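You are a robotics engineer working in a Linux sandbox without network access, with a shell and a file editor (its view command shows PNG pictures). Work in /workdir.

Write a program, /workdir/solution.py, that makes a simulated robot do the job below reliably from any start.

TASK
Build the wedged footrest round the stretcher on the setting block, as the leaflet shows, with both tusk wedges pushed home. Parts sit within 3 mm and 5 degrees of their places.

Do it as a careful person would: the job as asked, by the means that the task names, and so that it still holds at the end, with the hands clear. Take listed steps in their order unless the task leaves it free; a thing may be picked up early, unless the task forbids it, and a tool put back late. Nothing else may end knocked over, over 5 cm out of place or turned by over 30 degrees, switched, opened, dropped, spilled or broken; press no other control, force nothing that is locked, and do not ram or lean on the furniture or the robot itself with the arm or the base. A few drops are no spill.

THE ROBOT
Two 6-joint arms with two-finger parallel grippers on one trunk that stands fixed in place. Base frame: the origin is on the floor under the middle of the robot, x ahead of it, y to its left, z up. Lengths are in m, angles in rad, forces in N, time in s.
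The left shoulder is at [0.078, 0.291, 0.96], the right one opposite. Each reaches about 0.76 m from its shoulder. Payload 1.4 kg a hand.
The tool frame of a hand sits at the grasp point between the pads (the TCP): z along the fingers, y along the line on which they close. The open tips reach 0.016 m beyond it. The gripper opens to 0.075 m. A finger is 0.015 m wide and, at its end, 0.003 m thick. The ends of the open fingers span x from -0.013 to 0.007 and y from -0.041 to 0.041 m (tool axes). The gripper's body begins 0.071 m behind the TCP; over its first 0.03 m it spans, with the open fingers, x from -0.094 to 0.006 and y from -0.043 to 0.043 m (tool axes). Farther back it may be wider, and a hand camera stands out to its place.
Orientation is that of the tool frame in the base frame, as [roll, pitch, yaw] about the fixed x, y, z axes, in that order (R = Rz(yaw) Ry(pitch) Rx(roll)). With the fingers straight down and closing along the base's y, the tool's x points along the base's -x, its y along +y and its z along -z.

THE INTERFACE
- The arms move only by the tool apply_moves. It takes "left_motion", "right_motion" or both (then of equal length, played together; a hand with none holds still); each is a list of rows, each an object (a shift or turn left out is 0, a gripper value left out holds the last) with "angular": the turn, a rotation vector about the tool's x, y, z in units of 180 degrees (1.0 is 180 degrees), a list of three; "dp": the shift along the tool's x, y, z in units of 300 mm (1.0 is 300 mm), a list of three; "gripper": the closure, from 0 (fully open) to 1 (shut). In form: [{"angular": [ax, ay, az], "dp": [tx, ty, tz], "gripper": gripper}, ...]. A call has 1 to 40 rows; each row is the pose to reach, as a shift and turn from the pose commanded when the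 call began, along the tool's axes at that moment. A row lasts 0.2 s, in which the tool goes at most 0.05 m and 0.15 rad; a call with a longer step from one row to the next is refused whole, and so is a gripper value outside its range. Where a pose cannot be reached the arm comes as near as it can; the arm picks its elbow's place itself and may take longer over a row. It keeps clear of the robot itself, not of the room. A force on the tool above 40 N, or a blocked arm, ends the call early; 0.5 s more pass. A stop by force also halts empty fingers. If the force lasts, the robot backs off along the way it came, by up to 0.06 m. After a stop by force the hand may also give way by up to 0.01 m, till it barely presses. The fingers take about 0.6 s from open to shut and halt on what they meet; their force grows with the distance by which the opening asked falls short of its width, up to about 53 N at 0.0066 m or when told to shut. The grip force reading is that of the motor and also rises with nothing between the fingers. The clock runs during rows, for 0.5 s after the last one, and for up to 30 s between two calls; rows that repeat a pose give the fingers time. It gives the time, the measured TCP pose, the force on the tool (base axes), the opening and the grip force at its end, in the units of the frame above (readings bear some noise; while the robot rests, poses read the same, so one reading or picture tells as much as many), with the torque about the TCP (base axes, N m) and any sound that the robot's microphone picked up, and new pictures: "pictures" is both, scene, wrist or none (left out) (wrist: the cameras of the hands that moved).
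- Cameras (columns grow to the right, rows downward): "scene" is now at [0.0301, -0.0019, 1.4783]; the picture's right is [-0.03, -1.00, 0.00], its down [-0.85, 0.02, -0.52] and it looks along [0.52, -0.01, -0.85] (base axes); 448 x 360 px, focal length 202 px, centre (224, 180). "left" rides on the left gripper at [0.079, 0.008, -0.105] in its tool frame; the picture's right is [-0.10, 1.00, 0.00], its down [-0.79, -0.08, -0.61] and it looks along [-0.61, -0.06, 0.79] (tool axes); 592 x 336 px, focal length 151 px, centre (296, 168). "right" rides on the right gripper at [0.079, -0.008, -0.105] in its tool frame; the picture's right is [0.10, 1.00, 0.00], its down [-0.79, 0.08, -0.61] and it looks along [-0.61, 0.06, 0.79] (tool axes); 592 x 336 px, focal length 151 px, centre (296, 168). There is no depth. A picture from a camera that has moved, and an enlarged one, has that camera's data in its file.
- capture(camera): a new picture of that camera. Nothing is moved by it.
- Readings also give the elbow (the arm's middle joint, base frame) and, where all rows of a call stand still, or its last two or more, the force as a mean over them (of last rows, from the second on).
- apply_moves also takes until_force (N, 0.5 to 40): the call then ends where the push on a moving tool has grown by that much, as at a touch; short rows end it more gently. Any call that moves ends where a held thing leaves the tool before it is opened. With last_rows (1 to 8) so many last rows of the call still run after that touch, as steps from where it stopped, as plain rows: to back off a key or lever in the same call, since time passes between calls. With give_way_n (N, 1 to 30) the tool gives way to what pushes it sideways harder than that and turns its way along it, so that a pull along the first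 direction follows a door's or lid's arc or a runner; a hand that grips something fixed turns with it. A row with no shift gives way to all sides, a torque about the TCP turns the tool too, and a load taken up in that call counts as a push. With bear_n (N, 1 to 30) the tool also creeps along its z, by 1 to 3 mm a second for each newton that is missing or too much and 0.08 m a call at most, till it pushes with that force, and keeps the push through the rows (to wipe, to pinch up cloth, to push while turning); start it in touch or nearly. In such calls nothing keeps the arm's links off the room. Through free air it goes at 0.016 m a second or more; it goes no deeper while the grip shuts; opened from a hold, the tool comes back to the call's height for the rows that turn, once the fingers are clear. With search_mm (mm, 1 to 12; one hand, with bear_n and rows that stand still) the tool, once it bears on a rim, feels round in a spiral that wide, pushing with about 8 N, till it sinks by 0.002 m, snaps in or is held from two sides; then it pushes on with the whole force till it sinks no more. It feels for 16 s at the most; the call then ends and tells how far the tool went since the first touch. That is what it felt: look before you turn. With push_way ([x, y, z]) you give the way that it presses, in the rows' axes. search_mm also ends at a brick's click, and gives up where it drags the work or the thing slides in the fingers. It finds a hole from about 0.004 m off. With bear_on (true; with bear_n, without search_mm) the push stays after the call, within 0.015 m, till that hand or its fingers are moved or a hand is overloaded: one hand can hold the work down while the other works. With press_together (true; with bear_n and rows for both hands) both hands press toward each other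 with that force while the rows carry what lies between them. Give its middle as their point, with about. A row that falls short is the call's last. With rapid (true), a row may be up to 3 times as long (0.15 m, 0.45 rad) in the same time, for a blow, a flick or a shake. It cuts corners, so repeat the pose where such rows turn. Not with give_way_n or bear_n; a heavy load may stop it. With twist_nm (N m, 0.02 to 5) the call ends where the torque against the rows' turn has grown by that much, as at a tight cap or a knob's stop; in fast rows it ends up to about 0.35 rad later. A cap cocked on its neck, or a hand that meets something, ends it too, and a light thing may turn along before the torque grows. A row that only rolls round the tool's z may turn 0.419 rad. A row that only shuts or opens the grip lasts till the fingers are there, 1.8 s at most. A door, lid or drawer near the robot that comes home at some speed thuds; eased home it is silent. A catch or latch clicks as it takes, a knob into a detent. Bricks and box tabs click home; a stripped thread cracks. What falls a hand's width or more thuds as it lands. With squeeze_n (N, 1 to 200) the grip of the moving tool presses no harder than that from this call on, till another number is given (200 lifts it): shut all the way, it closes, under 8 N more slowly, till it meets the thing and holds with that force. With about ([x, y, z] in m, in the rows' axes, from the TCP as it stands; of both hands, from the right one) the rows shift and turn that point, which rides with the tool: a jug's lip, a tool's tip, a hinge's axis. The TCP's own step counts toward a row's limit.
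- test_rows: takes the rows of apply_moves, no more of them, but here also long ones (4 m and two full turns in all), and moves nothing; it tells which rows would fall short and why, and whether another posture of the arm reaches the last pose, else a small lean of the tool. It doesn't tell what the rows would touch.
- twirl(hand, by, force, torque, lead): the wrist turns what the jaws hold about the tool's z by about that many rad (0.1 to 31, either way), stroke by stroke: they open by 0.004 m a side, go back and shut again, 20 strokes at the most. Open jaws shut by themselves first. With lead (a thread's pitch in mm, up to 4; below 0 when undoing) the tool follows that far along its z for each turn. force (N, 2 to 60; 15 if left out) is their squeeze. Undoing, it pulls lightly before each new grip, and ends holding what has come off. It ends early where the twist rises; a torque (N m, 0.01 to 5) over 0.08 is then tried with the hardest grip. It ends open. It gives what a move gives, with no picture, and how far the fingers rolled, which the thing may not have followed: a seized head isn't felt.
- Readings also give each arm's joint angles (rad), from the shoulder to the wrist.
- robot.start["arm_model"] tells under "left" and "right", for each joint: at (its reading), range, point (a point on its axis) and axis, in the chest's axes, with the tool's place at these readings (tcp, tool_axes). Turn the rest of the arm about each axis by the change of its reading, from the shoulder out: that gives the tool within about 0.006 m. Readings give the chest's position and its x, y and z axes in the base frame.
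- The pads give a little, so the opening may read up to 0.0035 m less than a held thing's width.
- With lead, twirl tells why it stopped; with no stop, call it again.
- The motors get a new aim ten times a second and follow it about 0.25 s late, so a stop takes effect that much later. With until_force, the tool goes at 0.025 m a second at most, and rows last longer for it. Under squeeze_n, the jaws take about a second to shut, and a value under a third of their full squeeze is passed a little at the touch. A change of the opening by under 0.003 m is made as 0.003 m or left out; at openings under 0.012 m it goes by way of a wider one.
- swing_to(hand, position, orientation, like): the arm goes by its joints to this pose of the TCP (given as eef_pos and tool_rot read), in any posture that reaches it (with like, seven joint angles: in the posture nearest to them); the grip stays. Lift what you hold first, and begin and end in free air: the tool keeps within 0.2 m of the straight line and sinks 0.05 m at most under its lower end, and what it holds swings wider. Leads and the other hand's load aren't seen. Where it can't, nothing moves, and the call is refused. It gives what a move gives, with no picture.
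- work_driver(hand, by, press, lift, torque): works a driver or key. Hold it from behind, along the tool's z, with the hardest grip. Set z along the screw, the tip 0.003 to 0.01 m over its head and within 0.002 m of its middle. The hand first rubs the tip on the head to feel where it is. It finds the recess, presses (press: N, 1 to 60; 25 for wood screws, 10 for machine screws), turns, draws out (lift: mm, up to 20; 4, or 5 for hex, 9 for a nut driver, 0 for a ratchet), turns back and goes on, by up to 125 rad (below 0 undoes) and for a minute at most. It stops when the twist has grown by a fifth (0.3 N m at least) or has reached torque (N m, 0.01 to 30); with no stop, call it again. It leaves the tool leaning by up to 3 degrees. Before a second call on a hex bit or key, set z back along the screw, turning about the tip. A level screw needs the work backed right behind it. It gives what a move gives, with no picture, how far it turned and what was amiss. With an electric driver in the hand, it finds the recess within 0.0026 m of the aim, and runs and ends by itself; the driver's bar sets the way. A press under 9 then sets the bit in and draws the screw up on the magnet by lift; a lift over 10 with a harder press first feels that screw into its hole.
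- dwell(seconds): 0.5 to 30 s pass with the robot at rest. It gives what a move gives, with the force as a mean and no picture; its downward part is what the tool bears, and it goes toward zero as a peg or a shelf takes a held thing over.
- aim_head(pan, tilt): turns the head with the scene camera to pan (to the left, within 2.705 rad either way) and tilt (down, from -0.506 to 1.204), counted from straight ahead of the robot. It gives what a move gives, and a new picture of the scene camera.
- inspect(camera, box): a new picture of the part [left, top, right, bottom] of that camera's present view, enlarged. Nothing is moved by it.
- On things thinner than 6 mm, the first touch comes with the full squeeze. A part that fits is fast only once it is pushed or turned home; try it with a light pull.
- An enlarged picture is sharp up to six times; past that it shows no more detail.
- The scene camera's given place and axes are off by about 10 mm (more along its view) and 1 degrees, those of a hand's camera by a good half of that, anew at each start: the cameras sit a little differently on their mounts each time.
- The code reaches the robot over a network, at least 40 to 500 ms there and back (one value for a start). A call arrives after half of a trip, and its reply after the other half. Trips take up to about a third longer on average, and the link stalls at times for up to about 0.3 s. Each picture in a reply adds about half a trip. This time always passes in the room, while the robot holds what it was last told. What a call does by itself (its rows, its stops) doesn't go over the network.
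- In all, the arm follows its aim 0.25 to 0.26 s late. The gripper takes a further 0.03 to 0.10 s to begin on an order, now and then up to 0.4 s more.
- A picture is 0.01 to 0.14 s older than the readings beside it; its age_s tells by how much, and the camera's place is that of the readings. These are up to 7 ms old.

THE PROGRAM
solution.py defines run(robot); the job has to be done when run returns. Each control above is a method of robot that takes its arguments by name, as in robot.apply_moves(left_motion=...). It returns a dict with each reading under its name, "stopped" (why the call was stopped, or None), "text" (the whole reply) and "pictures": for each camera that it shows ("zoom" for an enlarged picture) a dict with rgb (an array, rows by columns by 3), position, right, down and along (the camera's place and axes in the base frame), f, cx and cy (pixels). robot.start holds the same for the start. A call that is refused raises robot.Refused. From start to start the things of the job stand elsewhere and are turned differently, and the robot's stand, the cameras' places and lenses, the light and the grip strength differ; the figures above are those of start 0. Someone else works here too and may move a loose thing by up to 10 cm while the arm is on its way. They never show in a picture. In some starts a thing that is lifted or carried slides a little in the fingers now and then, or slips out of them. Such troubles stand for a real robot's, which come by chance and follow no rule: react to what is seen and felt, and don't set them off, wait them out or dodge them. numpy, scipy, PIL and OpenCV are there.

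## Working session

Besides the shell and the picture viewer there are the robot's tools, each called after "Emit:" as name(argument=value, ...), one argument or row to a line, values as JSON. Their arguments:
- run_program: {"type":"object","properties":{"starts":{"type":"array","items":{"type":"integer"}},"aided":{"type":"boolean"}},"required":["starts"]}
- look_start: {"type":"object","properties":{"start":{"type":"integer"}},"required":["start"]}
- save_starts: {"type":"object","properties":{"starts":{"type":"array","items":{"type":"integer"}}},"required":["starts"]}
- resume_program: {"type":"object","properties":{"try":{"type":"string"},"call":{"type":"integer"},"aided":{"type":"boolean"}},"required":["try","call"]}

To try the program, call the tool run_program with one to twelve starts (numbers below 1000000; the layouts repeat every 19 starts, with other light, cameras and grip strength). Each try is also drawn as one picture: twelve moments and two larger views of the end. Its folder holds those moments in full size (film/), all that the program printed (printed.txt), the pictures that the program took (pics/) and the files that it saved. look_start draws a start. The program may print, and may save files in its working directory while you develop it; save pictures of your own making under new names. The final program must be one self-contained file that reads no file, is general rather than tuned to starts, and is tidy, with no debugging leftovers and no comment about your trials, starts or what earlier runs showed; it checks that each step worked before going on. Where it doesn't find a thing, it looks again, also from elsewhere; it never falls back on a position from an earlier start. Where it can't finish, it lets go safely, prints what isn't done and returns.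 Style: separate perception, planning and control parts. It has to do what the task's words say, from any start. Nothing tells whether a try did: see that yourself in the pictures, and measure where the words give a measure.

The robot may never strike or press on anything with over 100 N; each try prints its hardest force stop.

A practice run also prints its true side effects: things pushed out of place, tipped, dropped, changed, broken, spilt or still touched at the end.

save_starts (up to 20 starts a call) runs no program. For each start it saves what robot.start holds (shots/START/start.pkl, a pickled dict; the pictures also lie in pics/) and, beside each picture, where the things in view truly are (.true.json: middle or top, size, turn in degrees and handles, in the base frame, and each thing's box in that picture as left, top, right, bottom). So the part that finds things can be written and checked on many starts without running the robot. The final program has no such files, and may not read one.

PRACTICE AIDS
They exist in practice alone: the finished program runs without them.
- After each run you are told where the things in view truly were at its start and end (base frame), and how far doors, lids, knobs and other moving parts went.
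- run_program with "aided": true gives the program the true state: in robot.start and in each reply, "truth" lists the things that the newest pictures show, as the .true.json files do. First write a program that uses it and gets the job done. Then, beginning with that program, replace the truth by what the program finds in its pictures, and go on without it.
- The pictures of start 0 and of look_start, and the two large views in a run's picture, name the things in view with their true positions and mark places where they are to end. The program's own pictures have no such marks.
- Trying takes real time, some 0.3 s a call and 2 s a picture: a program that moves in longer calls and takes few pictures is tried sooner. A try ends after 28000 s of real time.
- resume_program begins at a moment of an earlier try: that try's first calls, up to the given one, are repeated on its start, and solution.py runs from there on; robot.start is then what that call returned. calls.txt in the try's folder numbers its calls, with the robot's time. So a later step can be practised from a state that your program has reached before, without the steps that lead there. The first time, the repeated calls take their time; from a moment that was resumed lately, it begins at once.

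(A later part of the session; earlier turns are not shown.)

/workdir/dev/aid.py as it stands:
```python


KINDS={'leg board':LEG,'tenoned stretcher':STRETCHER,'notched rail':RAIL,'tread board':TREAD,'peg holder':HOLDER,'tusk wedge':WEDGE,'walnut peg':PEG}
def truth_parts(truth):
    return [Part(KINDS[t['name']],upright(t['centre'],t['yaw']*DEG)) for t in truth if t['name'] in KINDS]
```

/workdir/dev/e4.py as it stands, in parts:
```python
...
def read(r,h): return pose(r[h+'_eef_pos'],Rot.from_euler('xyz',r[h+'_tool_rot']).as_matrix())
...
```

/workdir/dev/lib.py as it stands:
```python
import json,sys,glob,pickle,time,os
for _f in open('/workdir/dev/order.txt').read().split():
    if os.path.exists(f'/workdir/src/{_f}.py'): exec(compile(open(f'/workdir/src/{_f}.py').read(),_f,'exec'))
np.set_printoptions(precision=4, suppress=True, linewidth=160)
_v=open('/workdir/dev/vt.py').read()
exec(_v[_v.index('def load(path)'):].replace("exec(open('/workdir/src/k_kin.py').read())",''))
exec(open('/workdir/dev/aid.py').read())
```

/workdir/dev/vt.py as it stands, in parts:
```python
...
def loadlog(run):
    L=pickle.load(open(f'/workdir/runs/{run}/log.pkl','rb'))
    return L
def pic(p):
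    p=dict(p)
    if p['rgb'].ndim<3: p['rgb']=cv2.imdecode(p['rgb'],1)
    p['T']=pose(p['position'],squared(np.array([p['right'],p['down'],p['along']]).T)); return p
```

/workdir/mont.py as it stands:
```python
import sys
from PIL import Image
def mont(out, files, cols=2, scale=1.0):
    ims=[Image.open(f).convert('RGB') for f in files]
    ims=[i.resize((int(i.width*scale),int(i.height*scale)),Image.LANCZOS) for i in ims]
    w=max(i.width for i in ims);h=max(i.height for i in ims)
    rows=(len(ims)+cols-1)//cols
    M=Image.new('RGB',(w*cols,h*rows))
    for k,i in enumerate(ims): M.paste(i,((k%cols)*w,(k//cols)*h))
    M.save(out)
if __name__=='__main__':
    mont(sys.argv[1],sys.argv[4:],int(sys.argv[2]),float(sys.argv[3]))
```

```bash
cd /workdir; cat dev/vt.py; cat solution.py | tail -80; cat dev/t6.py; cat shots/0/pics/*scene*.true.json | head -c 5000; ls shots/0 shots/0/pics
```

```text
import json,sys,glob,pickle,time
for f in('a_math','b_shape','c_parts0','d_fit'): exec(open(f'/workdir/src/{f}.py').read())
np.set_printoptions(precision=4, suppress=True, linewidth=160)
def load(path):
    d=json.load(open(path.replace('.png','.json')))
    d['rgb']=cv2.imread(path)[...,::-1].copy()
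    d['T']=pose(d['position'],squared(np.array([d['right'],d['down'],d['along']]).T))
    return d
def truth_things(truth,S):
    return [Frame(pose(t['centre'],rotation(Z*t['yaw']*DEG)),S[t['name']],name=t['name']) for t in truth if t['name'] in S]
def overlay(fit,view,scale=1.5):
    im=cv2.resize(view.rgb[...,::-1],None,fx=scale,fy=scale,interpolation=cv2.INTER_CUBIC)
    for e in fit.edges:
        if e.view is view:
            w=e.misses(1.2)[1] if hasattr(e,'found') else np.zeros(len(e.pixels))
            for p,ww in zip(e.pixels,w):
                q=((p+0.5)*scale-0.5)*16
                cv2.circle(im,(int(q[0]),int(q[1])),18,(0,200,0) if ww>0.45 else (255,0,255),-1,cv2.LINE_AA,4)
    return im
def sheet(ims,path,cols=2):
    h=max(i.shape[0] for i in ims);w=max(i.shape[1] for i in ims);rows=(len(ims)+cols-1)//cols
    M=np.zeros((h*rows,w*cols,3),np.uint8)
    for k,i in enumerate(ims): M[(k//cols)*h:(k//cols)*h+i.shape[0],(k%cols)*w:(k%cols)*w+i.shape[1]]=i
    cv2.imwrite(path,M)
from scipy.spatial import cKDTree
from scipy.spatial.transform import Rotation as Rot
def read(r,h): return pose(r[h+'_eef_pos'],Rot.from_euler('xyz',r[h+'_tool_rot']).as_matrix())
MOUNT={'left':pose([0.0792,0.0077,-0.1048],rotation([-0.4967,-0.5477,1.6018])),'right':pose([0.0792,-0.0077,-0.1048],rotation([-0.5338,-0.4842,1.4153]))}
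def shape_fit(fits,make,g,keys,S,iters=4,prior=2.0,reach=(5,3)):
    g0=dict(g)
    for it in range(iters):
        D={}
        for k in keys:
            g2=dict(g);g2[k]+=0.003; S2=make(g2); D[k]={}
            for n in S:
                if len(S2[n].samples)!=len(S[n].samples):
                    g2[k]-=0.006; S3=make(g2); g2[k]+=0.006
                    D[k][n]=(S[n].samples[:,:3]-S3[n].samples[:,:3])/0.003 if len(S3[n].samples)==len(S[n].samples) else 0*S[n].samples[:,:3]
                else: D[k][n]=(S2[n].samples[:,:3]-S[n].samples[:,:3])/0.003
                D[k][n][np.abs(D[k][n]).max(1)>0.005]=0
        trees={n:cKDTree(S[n].samples[:,:3]) for n in S}
        H=np.eye(len(keys))/prior**2; b=-np.array([g[k]-g0[k] for k in keys])/prior**2; rs=[]
        for f in fits:
            f.refine(reach); m=len(f.state); A=np.zeros((m+len(keys),)*2); A[:m,:m]=np.eye(m); c=np.r_[-f.state,np.zeros(len(keys))]
            for e in f.edges:
                idx=trees[e.thing.name].query(e.samples[:,:3])[1]
                Jp=np.einsum('ni,nik->nk',e.normal,e.jacobian(f.unknowns))
                gl=np.einsum('ni,nij->nj',e.normal,e.gain)@e.thing.world[:3,:3]
                Js=np.stack([(gl*D[k][e.thing.name][idx]).sum(1) for k in keys],1)
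                J=np.hstack([Jp,Js]); gaps,w=e.misses(1.5 if it<iters-2 else 1.0); A+=(J.T*w)@J; c+=(J.T*w)@gaps; rs.append(gaps[w>0.4])
            Ai=np.linalg.inv(A[:m,:m]); H+=A[m:,m:]-A[m:,:m]@Ai@A[:m,m:]; b+=c[m:]-A[m:,:m]@Ai@c[:m]
        d=np.linalg.solve(H,b)
        for k,v in zip(keys,d): g[k]+=v
        S2=make(g)
        for n in S: S[n].__dict__.update(S2[n].__dict__)
        print('rms',np.concatenate(rs).std(),len(np.concatenate(rs)),np.abs(d).max())
    sd=np.sqrt(np.diag(np.linalg.inv(H)))
    print(', '.join(f'{k}={g[k]:.2f}(±{s:.2f})' for k,s in zip(keys,sd)))
    for f in fits: f.refine((3,))
exec(open('/workdir/src/k_kin.py').read())
def loadlog(run):
    L=pickle.load(open(f'/workdir/runs/{run}/log.pkl','rb'))
    return L
def pic(p):
    p=dict(p)
    if p['rgb'].ndim<3: p['rgb']=cv2.imdecode(p['rgb'],1)
    p['T']=pose(p['position'],squared(np.array([p['right'],p['down'],p['along']]).T)); return p

import pickle as _pickle, time as _time, zlib as _zlib
np.set_printoptions(precision=4, suppress=True, linewidth=170)
class Rec:
    """dev only: records every call"""
    def __init__(s, robot):
        s.r=robot; s.start=robot.start; s.Refused=robot.Refused; s.log=[]; s.tag={}; s.note('start',{},robot.start)
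    def note(s,name,kw,r):
        d={k:v for k,v in r.items() if k!='pictures'}
        d['pictures']={c:{k:(cv2.imencode('.png',np.ascontiguousarray(v[...,:3]))[1] if k=='rgb' else v) for k,v in p.items()} for c,p in (r.get('pictures') or {}).items()}
        s.log.append(dict(name=name,kw=kw,r=d,tag=dict(getattr(s,'tag',{}))))
    def __getattr__(s,name):
        f=getattr(s.r,name)
        def call(**kw):
            r=f(**kw); s.note(name,kw,r); return r
        return call
    def save(s): _pickle.dump(s.log,open('log.pkl','wb'))
from scipy.spatial.transform import Rotation as Rot
DOWN=np.diag([-1.,1,-1])
def ori(yaw=0,tilt=0,roll=0): return rotation(Z*yaw*DEG)@rotation(-Y*tilt*DEG)@rotation(X*roll*DEG)@DOWN
def read(r,h): return pose(r[h+'_eef_pos'],Rot.from_euler('xyz',r[h+'_tool_rot']).as_matrix())
def run(robot):
    import sys; sys.stdout=open('dbg.txt','w',buffering=1); R=Rec(robot)
    try: body(R)
    finally: R.save()
def body(R):
    C={h:Chain(R.start,h) for h in('left','right')}; Q={}
    def swing(h,T):
        q=C[h].solve(T)[0]; like=np.zeros(7); like[Chain.READINGS]=(q-C[h].zeros)*C[h].signs
        R.tag={'q':{h:q}}; t=_time.time()
        r=R.swing_to(hand=h,position=list(map(float,T[:3,3])),orientation=list(map(float,Rot.from_matrix(T[:3,:3]).as_euler('xyz'))),like=list(map(float,like)))
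        Q[h]=q; print('swing',h,r['clock'],round(_time.time()-t,2),(C[h].solve(read(r,h))[0]-q)*1e3,r['stopped']); return r
    def go(goals,n=None,hold=0,**kw):
        if n is None:
            n=1
            for h,q in goals.items():
                T=C[h].tool(np.linspace(Q[h],q,21)); d=np.array([difference(a,b) for a,b in zip(T[1:],T[:-1])])
                n=max(n,int(np.ceil(20*max(np.linalg.norm(d[:,:3],axis=1).max()/0.04,np.linalg.norm(d[:,3:],axis=1).max()/0.13))))
        a={}
        for h,q in goals.items():
            T=inverse(C[h].tool(Q[h]))@C[h].tool(np.linspace(Q[h],q,n+1)[1:])
            rows=[{'dp':list(map(float,t[:3,3]/0.3)),'angular':list(map(float,rotation_vector(t[:3,:3])/np.pi))} for t in T]
            a[h+'_motion']=rows+[rows[-1]]*hold; Q[h]=q.copy()
        R.tag={'q':dict(goals)}
        r=R.apply_moves(**a,**kw)
        for h,q in goals.items(): print(len(R.log)-1,h,r['clock'],np.round((C[h].solve(read(r,h))[0]-q)*1e3,1),r[h+'_wrist_force'],r['stopped'] or '', 'SHORT' if 'reach' in r['text'] else '')
        return r

    sg={'left':1,'right':-1}
    for h in C: r=swing(h,shifted(read(R.start,h),[0,0,0.001]))
    T0={'left':pose([0.45,0.2,0.95],ori(0,20)),'right':pose([0.5,-0.12,0.95],ori(90,30))}
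    go({h:C[h].solve(T0[h])[0] for h in C})
    def path(offs,joint=False,name=''):
        a={}
        for h in C:
            q0=C[h].solve(T0[h])[0]
            Ts=[C[h].tool(q0+o) if joint else shifted(T0[h],np.array(o)*MM) for o in offs]
            B=inverse(C[h].tool(Q[h]))
            a[h+'_motion']=[{'dp':list(map(float,(B@t)[:3,3]/0.3)),'angular':list(map(float,rotation_vector((B@t)[:3,:3])/np.pi))} for t in Ts]
            Q[h]=C[h].solve(Ts[-1])[0]
        R.tag={'q':dict(Q)}
        return R.apply_moves(**a)
    def show(name,r): print(name,*[np.round(np.r_[difference(read(r,h),C[h].tool(Q[h]))[:3]*1e3,difference(read(r,h),C[h].tool(Q[h]))[3:]/DEG],1) for h in C])
    for k in range(2):
        path([(0,30,20)]); show('fast',path([(0,0,0)]))
        for i in range(4): show(' dwell',R.dwell(seconds=0.5))
    for n in(1,4,12):
        for k in range(5):
            path([(0,0,20)]); show(f'down{n}',path([(0,0,20-20*(i+1)/n) for i in range(n)]+[(0,0,0)]*2))
    for n in(10,):
        for k in range(5):
            path([(15,15,15)]); show(f'diag{n}',path([(15-15*(i+1)/n,)*3 for i in range(n)]+[(0,0,0)]*2))
    rng=np.random.default_rng(0)
    for amp,n,per in((0.016,10,2),(0.014,20,4),(0.012,20,2)):
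        for k in range(5):
            path([rng.normal(0,6,3)])
            show(f'dither{amp,n,per}',path([amp*(1-0.8*i/n)*np.cos(2*np.pi*i/per)*np.array([1,1,-1,1,1,1]) for i in range(n)]+[np.zeros(6)]*2,True))
    for k in range(3):
        path([(0,0,20)])
        for z in range(18,-1,-3): show(f'step{z}',path([(0,0,z)]))
exec(open('vt.py').read()); exec(open('../src/k_kin.py').read())
for s in(0,1,2,7):
    st=pickle.load(open(f'../shots/{s}/start.pkl','rb'))
    for h in MOUNT:
        c=Chain(st,h); print(s,h,c.lengths,c.links[5][:3,3],c.signs,c.zeros,c.base[:3,3])
print(c.ranges)
for R in('004','005'):
    L=pickle.load(open(f'../runs/{R}_start0/log.pkl','rb')); st=L[0]['r']
    for h in MOUNT:
        c=Chain(st,h); E=[]
        for l in L:
            if h+'_eef_pos' in l['r']:
                q=c.from_reading(l['r'][h+'_joint angles']); E.append(np.r_[difference(c.tool(q),read(l['r'],h)),c.solve(read(l['r'],h))[0]-q])
        print(R,h,np.mean(E,0)*1e3,np.std(E,0)*1e3)
for s in range(19):
    t=json.load(open(f'../shots/{s}/pics/000_scene.true.json'))['things']
    for h in MOUNT:
        for x in json.load(open(f'../shots/{s}/pics/000_{h}.true.json'))['things']:
            if not any(x['centre']==y['centre'] for y in t): t.append(x)
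    f=lambda n:' '.join(f"({x['centre'][0]*1e3:.0f},{x['centre'][1]*1e3:.0f},{x['yaw']:.0f})" for x in t if x['name']==n)
    print(s,'S',f('tenoned stretcher'),'L',f('leg board'),'R',f('notched rail'),'T',f('tread board'),'H',f('peg holder'))
{"time_s": 0.0, "things": [{"name": "leg board", "centre": [0.512, 0.18, 0.8], "size": [0.02, 0.136, 0.12], "yaw": -86.0, "tilt": 0, "foot_top_z": [0.74, 0.86], "box": [179, 164, 189, 192]}, {"name": "tusk wedge", "centre": [0.395, 0.027, 0.777], "size": [0.016, 0.012, 0.064], "yaw": -81.0, "tilt": 0, "foot_top_z": [0.745, 0.809], "box": [219, 192, 224, 202]}, {"name": "notched rail", "centre": [0.507, -0.302, 0.756], "size": [0.26, 0.012, 0.032], "yaw": 4.0, "tilt": 0, "foot_top_z": [0.74, 0.772], "box": [291, 148, 311, 203]}, {"name": "tread board", "centre": [0.503, 0.277, 0.749], "size": [0.28, 0.058, 0.018], "yaw": -5.0, "tilt": 0, "foot_top_z": [0.74, 0.758], "box": [149, 179, 171, 211]}, {"name": "leg board", "centre": [0.6, -0.232, 0.8], "size": [0.02, 0.136, 0.12], "yaw": -74.0, "tilt": 0, "foot_top_z": [0.74, 0.86], "box": [270, 129, 294, 171]}, {"name": "tusk wedge", "centre": [0.43, -0.194, 0.777], "size": [0.016, 0.012, 0.064], "yaw": -81.0, "tilt": 0, "foot_top_z": [0.745, 0.809], "box": [274, 182, 281, 192]}, {"name": "notched rail", "centre": [0.499, -0.423, 0.756], "size": [0.26, 0.012, 0.032], "yaw": 148.0, "tilt": 0, "foot_top_z": [0.74, 0.772], "box": [316, 151, 339, 201]}, {"name": "tread board", "centre": [0.491, 0.414, 0.749], "size": [0.28, 0.058, 0.018], "yaw": -4.0, "tilt": 0, "foot_top_z": [0.74, 0.758], "box": [113, 156, 145, 215]}, {"name": "walnut peg", "centre": [0.401, -0.015, 0.766], "size": [0.01, 0.01, 0.04], "yaw": -81.0, "tilt": 0, "foot_top_z": [0.746, 0.786]}, {"name": "walnut peg", "centre":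 [0.409, -0.059, 0.766], "size": [0.01, 0.01, 0.04], "yaw": -81.0, "tilt": 0, "foot_top_z": [0.746, 0.786]}, {"name": "walnut peg", "centre": [0.416, -0.102, 0.766], "size": [0.01, 0.01, 0.04], "yaw": -81.0, "tilt": 0, "foot_top_z": [0.746, 0.786]}, {"name": "walnut peg", "centre": [0.423, -0.145, 0.766], "size": [0.01, 0.01, 0.04], "yaw": -81.0, "tilt": 0, "foot_top_z": [0.746, 0.786]}, {"name": "star knob", "centre": [0.446, -0.56, 0.752], "size": [0.04, 0.035, 0.025], "yaw": 90.0, "tilt": 0, "foot_top_z": [0.74, 0.765], "box": [361, 180, 372, 188]}, {"name": "tenoned stretcher", "centre": [0.551, 0.0, 0.799], "size": [0.284, 0.056, 0.018], "yaw": -90.0, "tilt": 0, "foot_top_z": [0.79, 0.808], "box": [193, 155, 262, 169]}, {"name": "peg holder", "centre": [0.412, -0.08, 0.749], "size": [0.27, 0.048, 0.018], "yaw": -81.0, "tilt": 0, "foot_top_z": [0.74, 0.758], "box": [215, 185, 283, 208]}, {"name": "star knob", "centre": [0.526, -0.56, 0.752], "size": [0.04, 0.035, 0.025], "yaw": 90.0, "tilt": 0, "foot_top_z": [0.74, 0.765], "box": [354, 164, 365, 172]}]}shots/0:
pics
start.pkl

shots/0/pics:
000_left.json
000_left.png
000_left.true.json
000_right.json
000_right.png
000_right.true.json
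000_scene.json
000_scene.png
000_scene.true.json
```

View /workdir/start0/pics/000_scene.png

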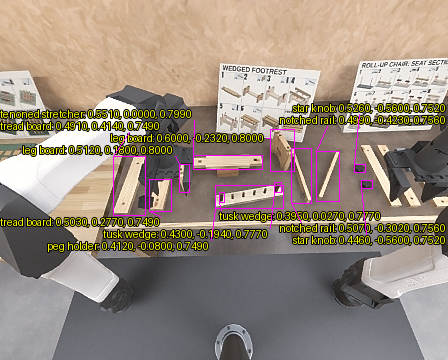

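```bash
cd /workdir; ls runs; ls runs/005_start0/pics | tail -130 | grep png | tr '\n' ' '; python3 mont.py v/a.png 3 1 runs/005_start0/pics/{056,059,061,091,092,115}_*.png; cat dev/t10.py dev/t11.py | head -120
```

```text
002_start0
003_start0
004_start0
005_start0
006_start0
006_start1
006_start4
007_start0
007_start1
007_start4
008_start1
000_left.png 000_right.png 000_scene.png 005_left.png 006_zoom.png 007_zoom.png 009_left.png 010_zoom.png 011_zoom.png 014_left.png 015_zoom.png 016_zoom.png 018_right.png 019_zoom.png 020_zoom.png 023_right.png 024_zoom.png 025_zoom.png 027_right.png 028_zoom.png 029_zoom.png 035_right.png 036_zoom.png 037_right.png 038_zoom.png 040_right.png 041_zoom.png 044_right.png 045_zoom.png 055_right.png 056_zoom.png 058_right.png 059_zoom.png 060_left.png 061_zoom.png 071_left.png 072_zoom.png 073_left.png 074_left.png 075_left.png 078_right.png 079_zoom.png 090_left.png 091_zoom.png 092_zoom.png 098_right.png 099_right.png 101_right.png 105_left.png 106_zoom.png 108_left.png 109_zoom.png 114_left.png 115_zoom.png 116_zoom.png exec(open('vt.py').read())
from scipy.optimize import least_squares
out=pickle.load(open('poses.pkl','rb'))
def grav(c,q):
    F=c.frames(q); pts,ax,T=c.joint_axes(q)
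    coms=[(1,(F[1,:3,3]+F[2,:3,3])/2,1.2),(2,(F[2,:3,3]+F[3,:3,3])/2,1.0),(3,F[4,:3,3],0.45),(4,apply(F[4],[0,0,0.02]),0.4),(5,apply(T,[-0.035,0,-0.09]),0.6)]
    tau=np.zeros(6)
    for j,p,m in coms:
        for k in range(j+1): tau[k]+=ax[k]@np.cross(p-pts[k],-Z*9.81*m)
    return tau
for run,res in out.items():
    st=loadlog(run)[0]['r']
    for h in MOUNT:
        c=Chain(st,h); rs=[r for r in res if r['h']==h and r['sup'][0]>0.9]
        qs=np.array([c.solve(r['T'])[0] for r in rs]); tau=np.array([grav(c,q) for q in qs])
        W=np.array([1/np.hypot(r['doubt'],[7e-4]*3+[2e-3]*3) for r in rs])
        def model(x,mode):
            dq=x[:6]*DEG+(tau*x[12:18]*DEG if mode>=1 else 0)
            T=c.tool(qs+dq)@stepped(np.eye(4),np.r_[x[6:9]*MM,x[9:12]*DEG*0+0])
            M=stepped(MOUNT[h],np.r_[0,0,0,x[9:12]*DEG])@inverse(MOUNT[h])
            return np.array([difference(r['true'],t@M) for r,t in zip(rs,T)])
        for mode in(0,1):
            f=lambda x:np.r_[(model(x,mode)*W).ravel(),x/np.array([2]*6+[6]*3+[.6]*3+[1]*6)]
            s=least_squares(f,np.zeros(18),loss='soft_l1'); e=model(s.x,mode)
            print(run[-1],h[0],len(rs),'off',np.round(s.x[:6],1),'mt',np.round(s.x[6:12],1),np.round(s.x[13:17],2) if mode else '','rms',np.round(e[:,:3].std(0)*1e3,1),np.round(e[:,3:].std(0)/DEG,2))
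print(tau[:5])
print()
for run,h in(('007_start1','right'),('007_start4','right')):
    L=loadlog(run); st=L[0]['r']; c=Chain(st,h); rs=[r for r in out[run] if r['h']==h]
    qs=np.array([c.solve(r['T'])[0] for r in rs]); tau=np.array([grav(c,q) for q in qs]); W=np.array([1/np.hypot(r['doubt'],[7e-4]*3+[2e-3]*3) for r in rs])
    s=least_squares(lambda x:np.r_[(model(x,1)*W).ravel(),x/np.array([2]*6+[6]*3+[.6]*3+[1]*6)],np.zeros(18)); e=model(s.x,1)
    for r,q,ee,t in zip(rs,qs,e,tau):
        dq=np.linalg.solve(c.jacobian(q),ee); prev=L[r['i']-1]['tag']['q'].get(h,q)
        print(r['i'],np.round((r['q']-prev),2),'res',np.round(dq/DEG,2),np.round(ee[:3]*1e3,1))
src=open('t10.py').read(); exec(src[:src.index('for run,res')])
def study(names,show=()):
  tot=[]
  for run,res in out.items():
    st=loadlog(run)[0]['r']
    for h in MOUNT:
        c=Chain(st,h); rs=[r for r in res if r['h']==h and r['sup'][0]>0.9]
        qs=np.array([c.solve(r['T'])[0] for r in rs]); tau=np.array([grav(c,q) for q in qs]); qm=np.array([0,.7,1,1.2,0,0])
        W=np.array([1/np.hypot(r['doubt'],[7e-4]*3+[2e-3]*3) for r in rs])
        pri=dict(off=[2]*6,mt=[6]*3+[.6]*3,sag=[1]*6,gain=[1]*6,quad=[1]*6,base=[4]*3+[.4]*3,sgn=[.3]*6,len=[2]*3)
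        sp=np.concatenate([pri[n] for n in names]); idx=np.cumsum([0]+[len(pri[n]) for n in names])
        def model(x):
            p={n:np.zeros(len(pri[n])) for n in pri}; p.update({n:x[a:b] for n,a,b in zip(names,idx,idx[1:])})
            dq=(p['off']+(tau-tau.mean(0))*p['sag']+p['gain']*(qs-qm)+p['quad']*(qs-qm)**2+p['sgn']*np.tanh(tau/0.05))*DEG
            T=stepped(np.eye(4),np.r_[p['base'][:3]*MM,0,0,0])@c.base@pose((0,0,0),rotation(p['base'][3:]*DEG))@inverse(c.base)@c.tool(qs+dq)@pose(p['mt'][:3]*MM)
            M=stepped(MOUNT[h],np.r_[0,0,0,p['mt'][3:]*DEG])@inverse(MOUNT[h])
            return np.array([difference(r['true'],t@M) for r,t in zip(rs,T)]),p
        s=least_squares(lambda x:np.r_[(model(x)[0]*W).ravel(),x/sp],np.zeros(len(sp))); e,p=model(s.x); tot.append(np.r_[e[:,:3].std(0)*1e3,e[:,3:].std(0)/DEG,s.cost])
        if show: print(run[-1],h[0],*[f'{n} {np.round(p[n],2)}' for n in show],np.round(tot[-1],1))
  print(names,np.round(np.mean(tot,0),2))
study(['off','mt','sag'])
study(['off','mt','sag','base'],['base'])
study(['off','mt','sag','gain'],['gain'])
study(['off','mt','sag','gain','quad'],['quad'])
study(['off','mt','sag','gain','sgn'],['sag','sgn'])
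```

View /workdir/v/a.png

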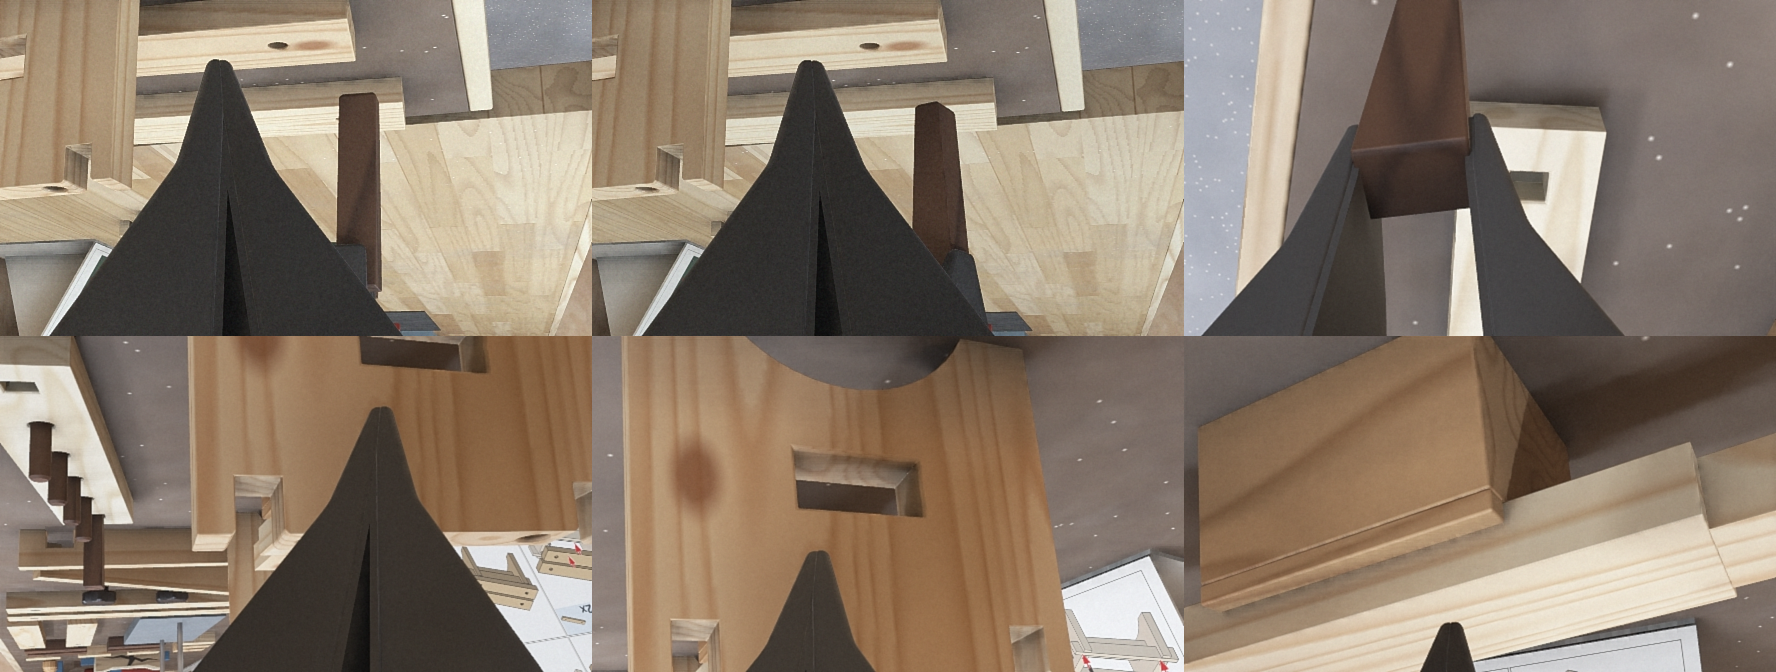

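```bash
cd /workdir; cat dev/e4.py | tail -50; cat > dev/t15.py <<'E'
exec(open('/workdir/dev/lib.py').read())
L=loadlog('007_start0')
for l in L:
    if l['name']=='inspect':
        p=pic(l['r']['pictures']['zoom']); print(l['kw'],p['rgb'].shape,p['f'],p['cx'],p['cy'],p['position'],p['along'],[k for k in p])
print(L[0]['r'].keys()); print({k:v for k,v in L[0]['r']['pictures']['scene'].items() if k!='rgb'})
print([l['r']['text'] for l in L if l['name']=='apply_moves'][3])
E
python3 dev/t15.py; cat dev/t13.py dev/t14.py | head -70
```

```text
        r=R.swing_to(hand=h,position=list(map(float,T[:3,3])),orientation=list(map(float,Rot.from_matrix(T[:3,:3]).as_euler('xyz'))),like=list(map(float,like)))
        Q[h]=q; print('swing',h,r['clock'],round(_time.time()-t,2),(C[h].solve(read(r,h))[0]-q)*1e3,r['stopped']); return r
    def go(goals,n=None,hold=0,**kw):
        if n is None:
            n=1
            for h,q in goals.items():
                T=C[h].tool(np.linspace(Q[h],q,21)); d=np.array([difference(a,b) for a,b in zip(T[1:],T[:-1])])
                n=max(n,int(np.ceil(20*max(np.linalg.norm(d[:,:3],axis=1).max()/0.04,np.linalg.norm(d[:,3:],axis=1).max()/0.13))))
        a={}
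        for h,q in goals.items():
            T=inverse(C[h].tool(Q[h]))@C[h].tool(np.linspace(Q[h],q,n+1)[1:])
            rows=[{'dp':list(map(float,t[:3,3]/0.3)),'angular':list(map(float,rotation_vector(t[:3,:3])/np.pi))} for t in T]
            a[h+'_motion']=rows+[rows[-1]]*hold; Q[h]=q.copy()
        R.tag={'q':dict(goals)}
        r=R.apply_moves(**a,**kw)
        for h,q in goals.items(): print(len(R.log)-1,h,r['clock'],np.round((C[h].solve(read(r,h))[0]-q)*1e3,1),r[h+'_wrist_force'],r['stopped'] or '', 'SHORT' if 'reach' in r['text'] else '')
        return r
    sg={'left':1,'right':-1}
    park={h:pose([0.15,sg[h]*0.55,1.0],ori(sg[h]*60)) for h in C}
    for h in C:
        r=swing(h,shifted(read(R.start,h),[0,0,0.001]))
    print(r['text'])
    go({h:C[h].solve(park[h])[0] for h in C})
    R.capture(camera='scene')
    for box in([110,110,260,230],[230,110,380,230]): R.inspect(camera='scene',box=box)
    rng=np.random.default_rng(1)
    for h in C:
        k=0
        while k<16:
            yaw=rng.choice([0,0,-90,-90,90,rng.uniform(-60,60)])*sg[h]; tilt=rng.uniform(-25,0) if yaw*sg[h]==90 else rng.uniform(0,42)
            T=pose([rng.uniform(0.3,0.56),sg[h]*rng.uniform(-0.08,0.3),rng.uniform(0.93,0.96)],ori(yaw,tilt))
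            q,room=C[h].solve(T)
            if room<0.1: continue
            path=C[h].tool(np.linspace(Q[h],q,20))
            if path[:,2,3].min()<0.925 or path[:,0,3].max()>0.58: continue
            go({h:q},pictures='wrist'); k+=1
            if k in(5,11):
                for j in range(6):
                    for s in(1,-1):
                        q2=q.copy(); q2[j]+=s*0.04; go({h:q2}); go({h:q},pictures='wrist')
        go({h:C[h].solve(park[h])[0]})
    q0={h:C[h].solve(pose([0.42,sg[h]*0.2,0.95],ori(0,20)))[0] for h in C}
    go(q0)
    for step in(0.002,0.004):
        x=0
        for s in [1]*9+[-1]*12+[1]*3:
            x+=s*step; go({h:q0[h]+x*np.array([1,1,-1,1,1,1]) for h in C})
    for i in range(12):
        d=rng.normal(0,0.02,6); go({h:q0[h]+d for h in C},n=[1,3,6][i%3]); r=R.dwell(seconds=1.0)
        print('   dwell',[np.round((C[h].solve(read(r,h))[0]-Q[h])*1e3,1) for h in C])
{'camera': 'scene', 'box': [110, 110, 260, 230]} (360, 448, 3) 604.8 340.5 209.9 [ 0.0301 -0.0019  1.4783] [ 0.5211 -0.0135 -0.8534] ['position', 'right', 'down', 'along', 'f', 'cx', 'cy', 'age_s', 'rgb', 'T']
{'camera': 'scene', 'box': [230, 110, 380, 230]} (360, 448, 3) 604.8 -17.9 209.9 [ 0.0301 -0.0019  1.4783] [ 0.5211 -0.0135 -0.8534] ['position', 'right', 'down', 'along', 'f', 'cx', 'cy', 'age_s', 'rgb', 'T']
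dict_keys(['stopped', 'text', 'clock', 'left_eef_pos', 'left_tool_rot', 'left_wrist_force', 'left_wrist_torque', 'left_grip_width', 'left_grasp_force', 'left_joint angles', 'left_elbow', 'right_eef_pos', 'right_tool_rot', 'right_wrist_force', 'right_wrist_torque', 'right_grip_width', 'right_grasp_force', 'right_joint angles', 'right_elbow', 'chest position', 'chest axes', 'head pan, tilt', 'truth', 'arm_model', 'pictures'])
{'position': array([ 0.0301, -0.0019,  1.4783]), 'right': array([-0.0256, -0.9997,  0.    ]), 'down': array([-0.8531,  0.0218, -0.5213]), 'along': array([ 0.5211, -0.0133, -0.8534]), 'f': 202.5, 'cx': 224.0, 'cy': 180.0, 'age_s': 0.032}
clock: 13.0
left_eef_pos: [0.4348, -0.0332, 0.9479]
left_tool_rot: [3.141, 0.712, 2.44]
left_wrist_force: [-1.6, 0.7, -1.5]
left_wrist_torque: [-0.04, -0.03, 0.05]
left_grip_width: 0.0751
left_grasp_force: 0.0
left_joint angles: [0.731, 0.428, 0.0, 1.55, 0.452, 1.592, 0.023]
left_elbow: [0.1561, 0.214, 1.2002]
right_eef_pos: [0.1494, -0.5482, 0.9999]
right_tool_rot: [-3.14, -0.005, 2.103]
right_wrist_force: [0.0, -1.0, -0.7]
right_wrist_torque: [-0.02, -0.02, 0.04]
right_grip_width: 0.0751
right_grasp_force: 0.1
right_joint angles: [-1.197, 0.14, 0.0, 1.599, 1.408, 1.573, -0.159]
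right_elbow: [0.081, -0.3529, 1.221]
left joints allow a turn about the tool's z of: [2.094, -2.094]
chest position: [-0.0, 0.0, 0.9602]
chest axes: [[1.0, 0.0, 0.0], [0.0, 1.0, 0.0], [0.0, 0.0, 1.0]]
head pan, tilt: [-0.026, 1.023]
src=open('t11.py').read(); exec(src[:src.index("study(['off','mt','sag'])")])
study(['off','mt','base'])
def grav(c,q):
    pts,ax,T=c.joint_axes(q); return -np.cross(ax,apply(T,[-0.035,0,-0.09])-pts)[:,2]*10
study(['off','mt','base','sag'],['off','sag','base'])
study(['off','mt','base','sag','sgn'],['sag','sgn'])
exec(open('lib.py').read())
for s in(0,1,2,3,7):
    st=pickle.load(open(f'../shots/{s}/start.pkl','rb'))
    for h in MOUNT:
        a=Arm(st,h); print(s,h,difference(a.given_mount,MOUNT[h])*1e3,st['pictures'][h]['f'])
T=pose([0.5,-0.1,0.9],hand_turn(1,0.5)); a.state+=a.STATE_SPREAD; q,r=a.angles_for(T); print(r,difference(a.frames(q)[6],T)*1e3)
print([(n,len(s.skin)) for n,s in dict(f=FINGERS[1],p=PALM,c=CAMERA,u=UPPER_ARM,fo=FOREARM,w=WRIST,leg=LEG.shape,t=TREAD.shape,r=RAIL.shape).items()])
```

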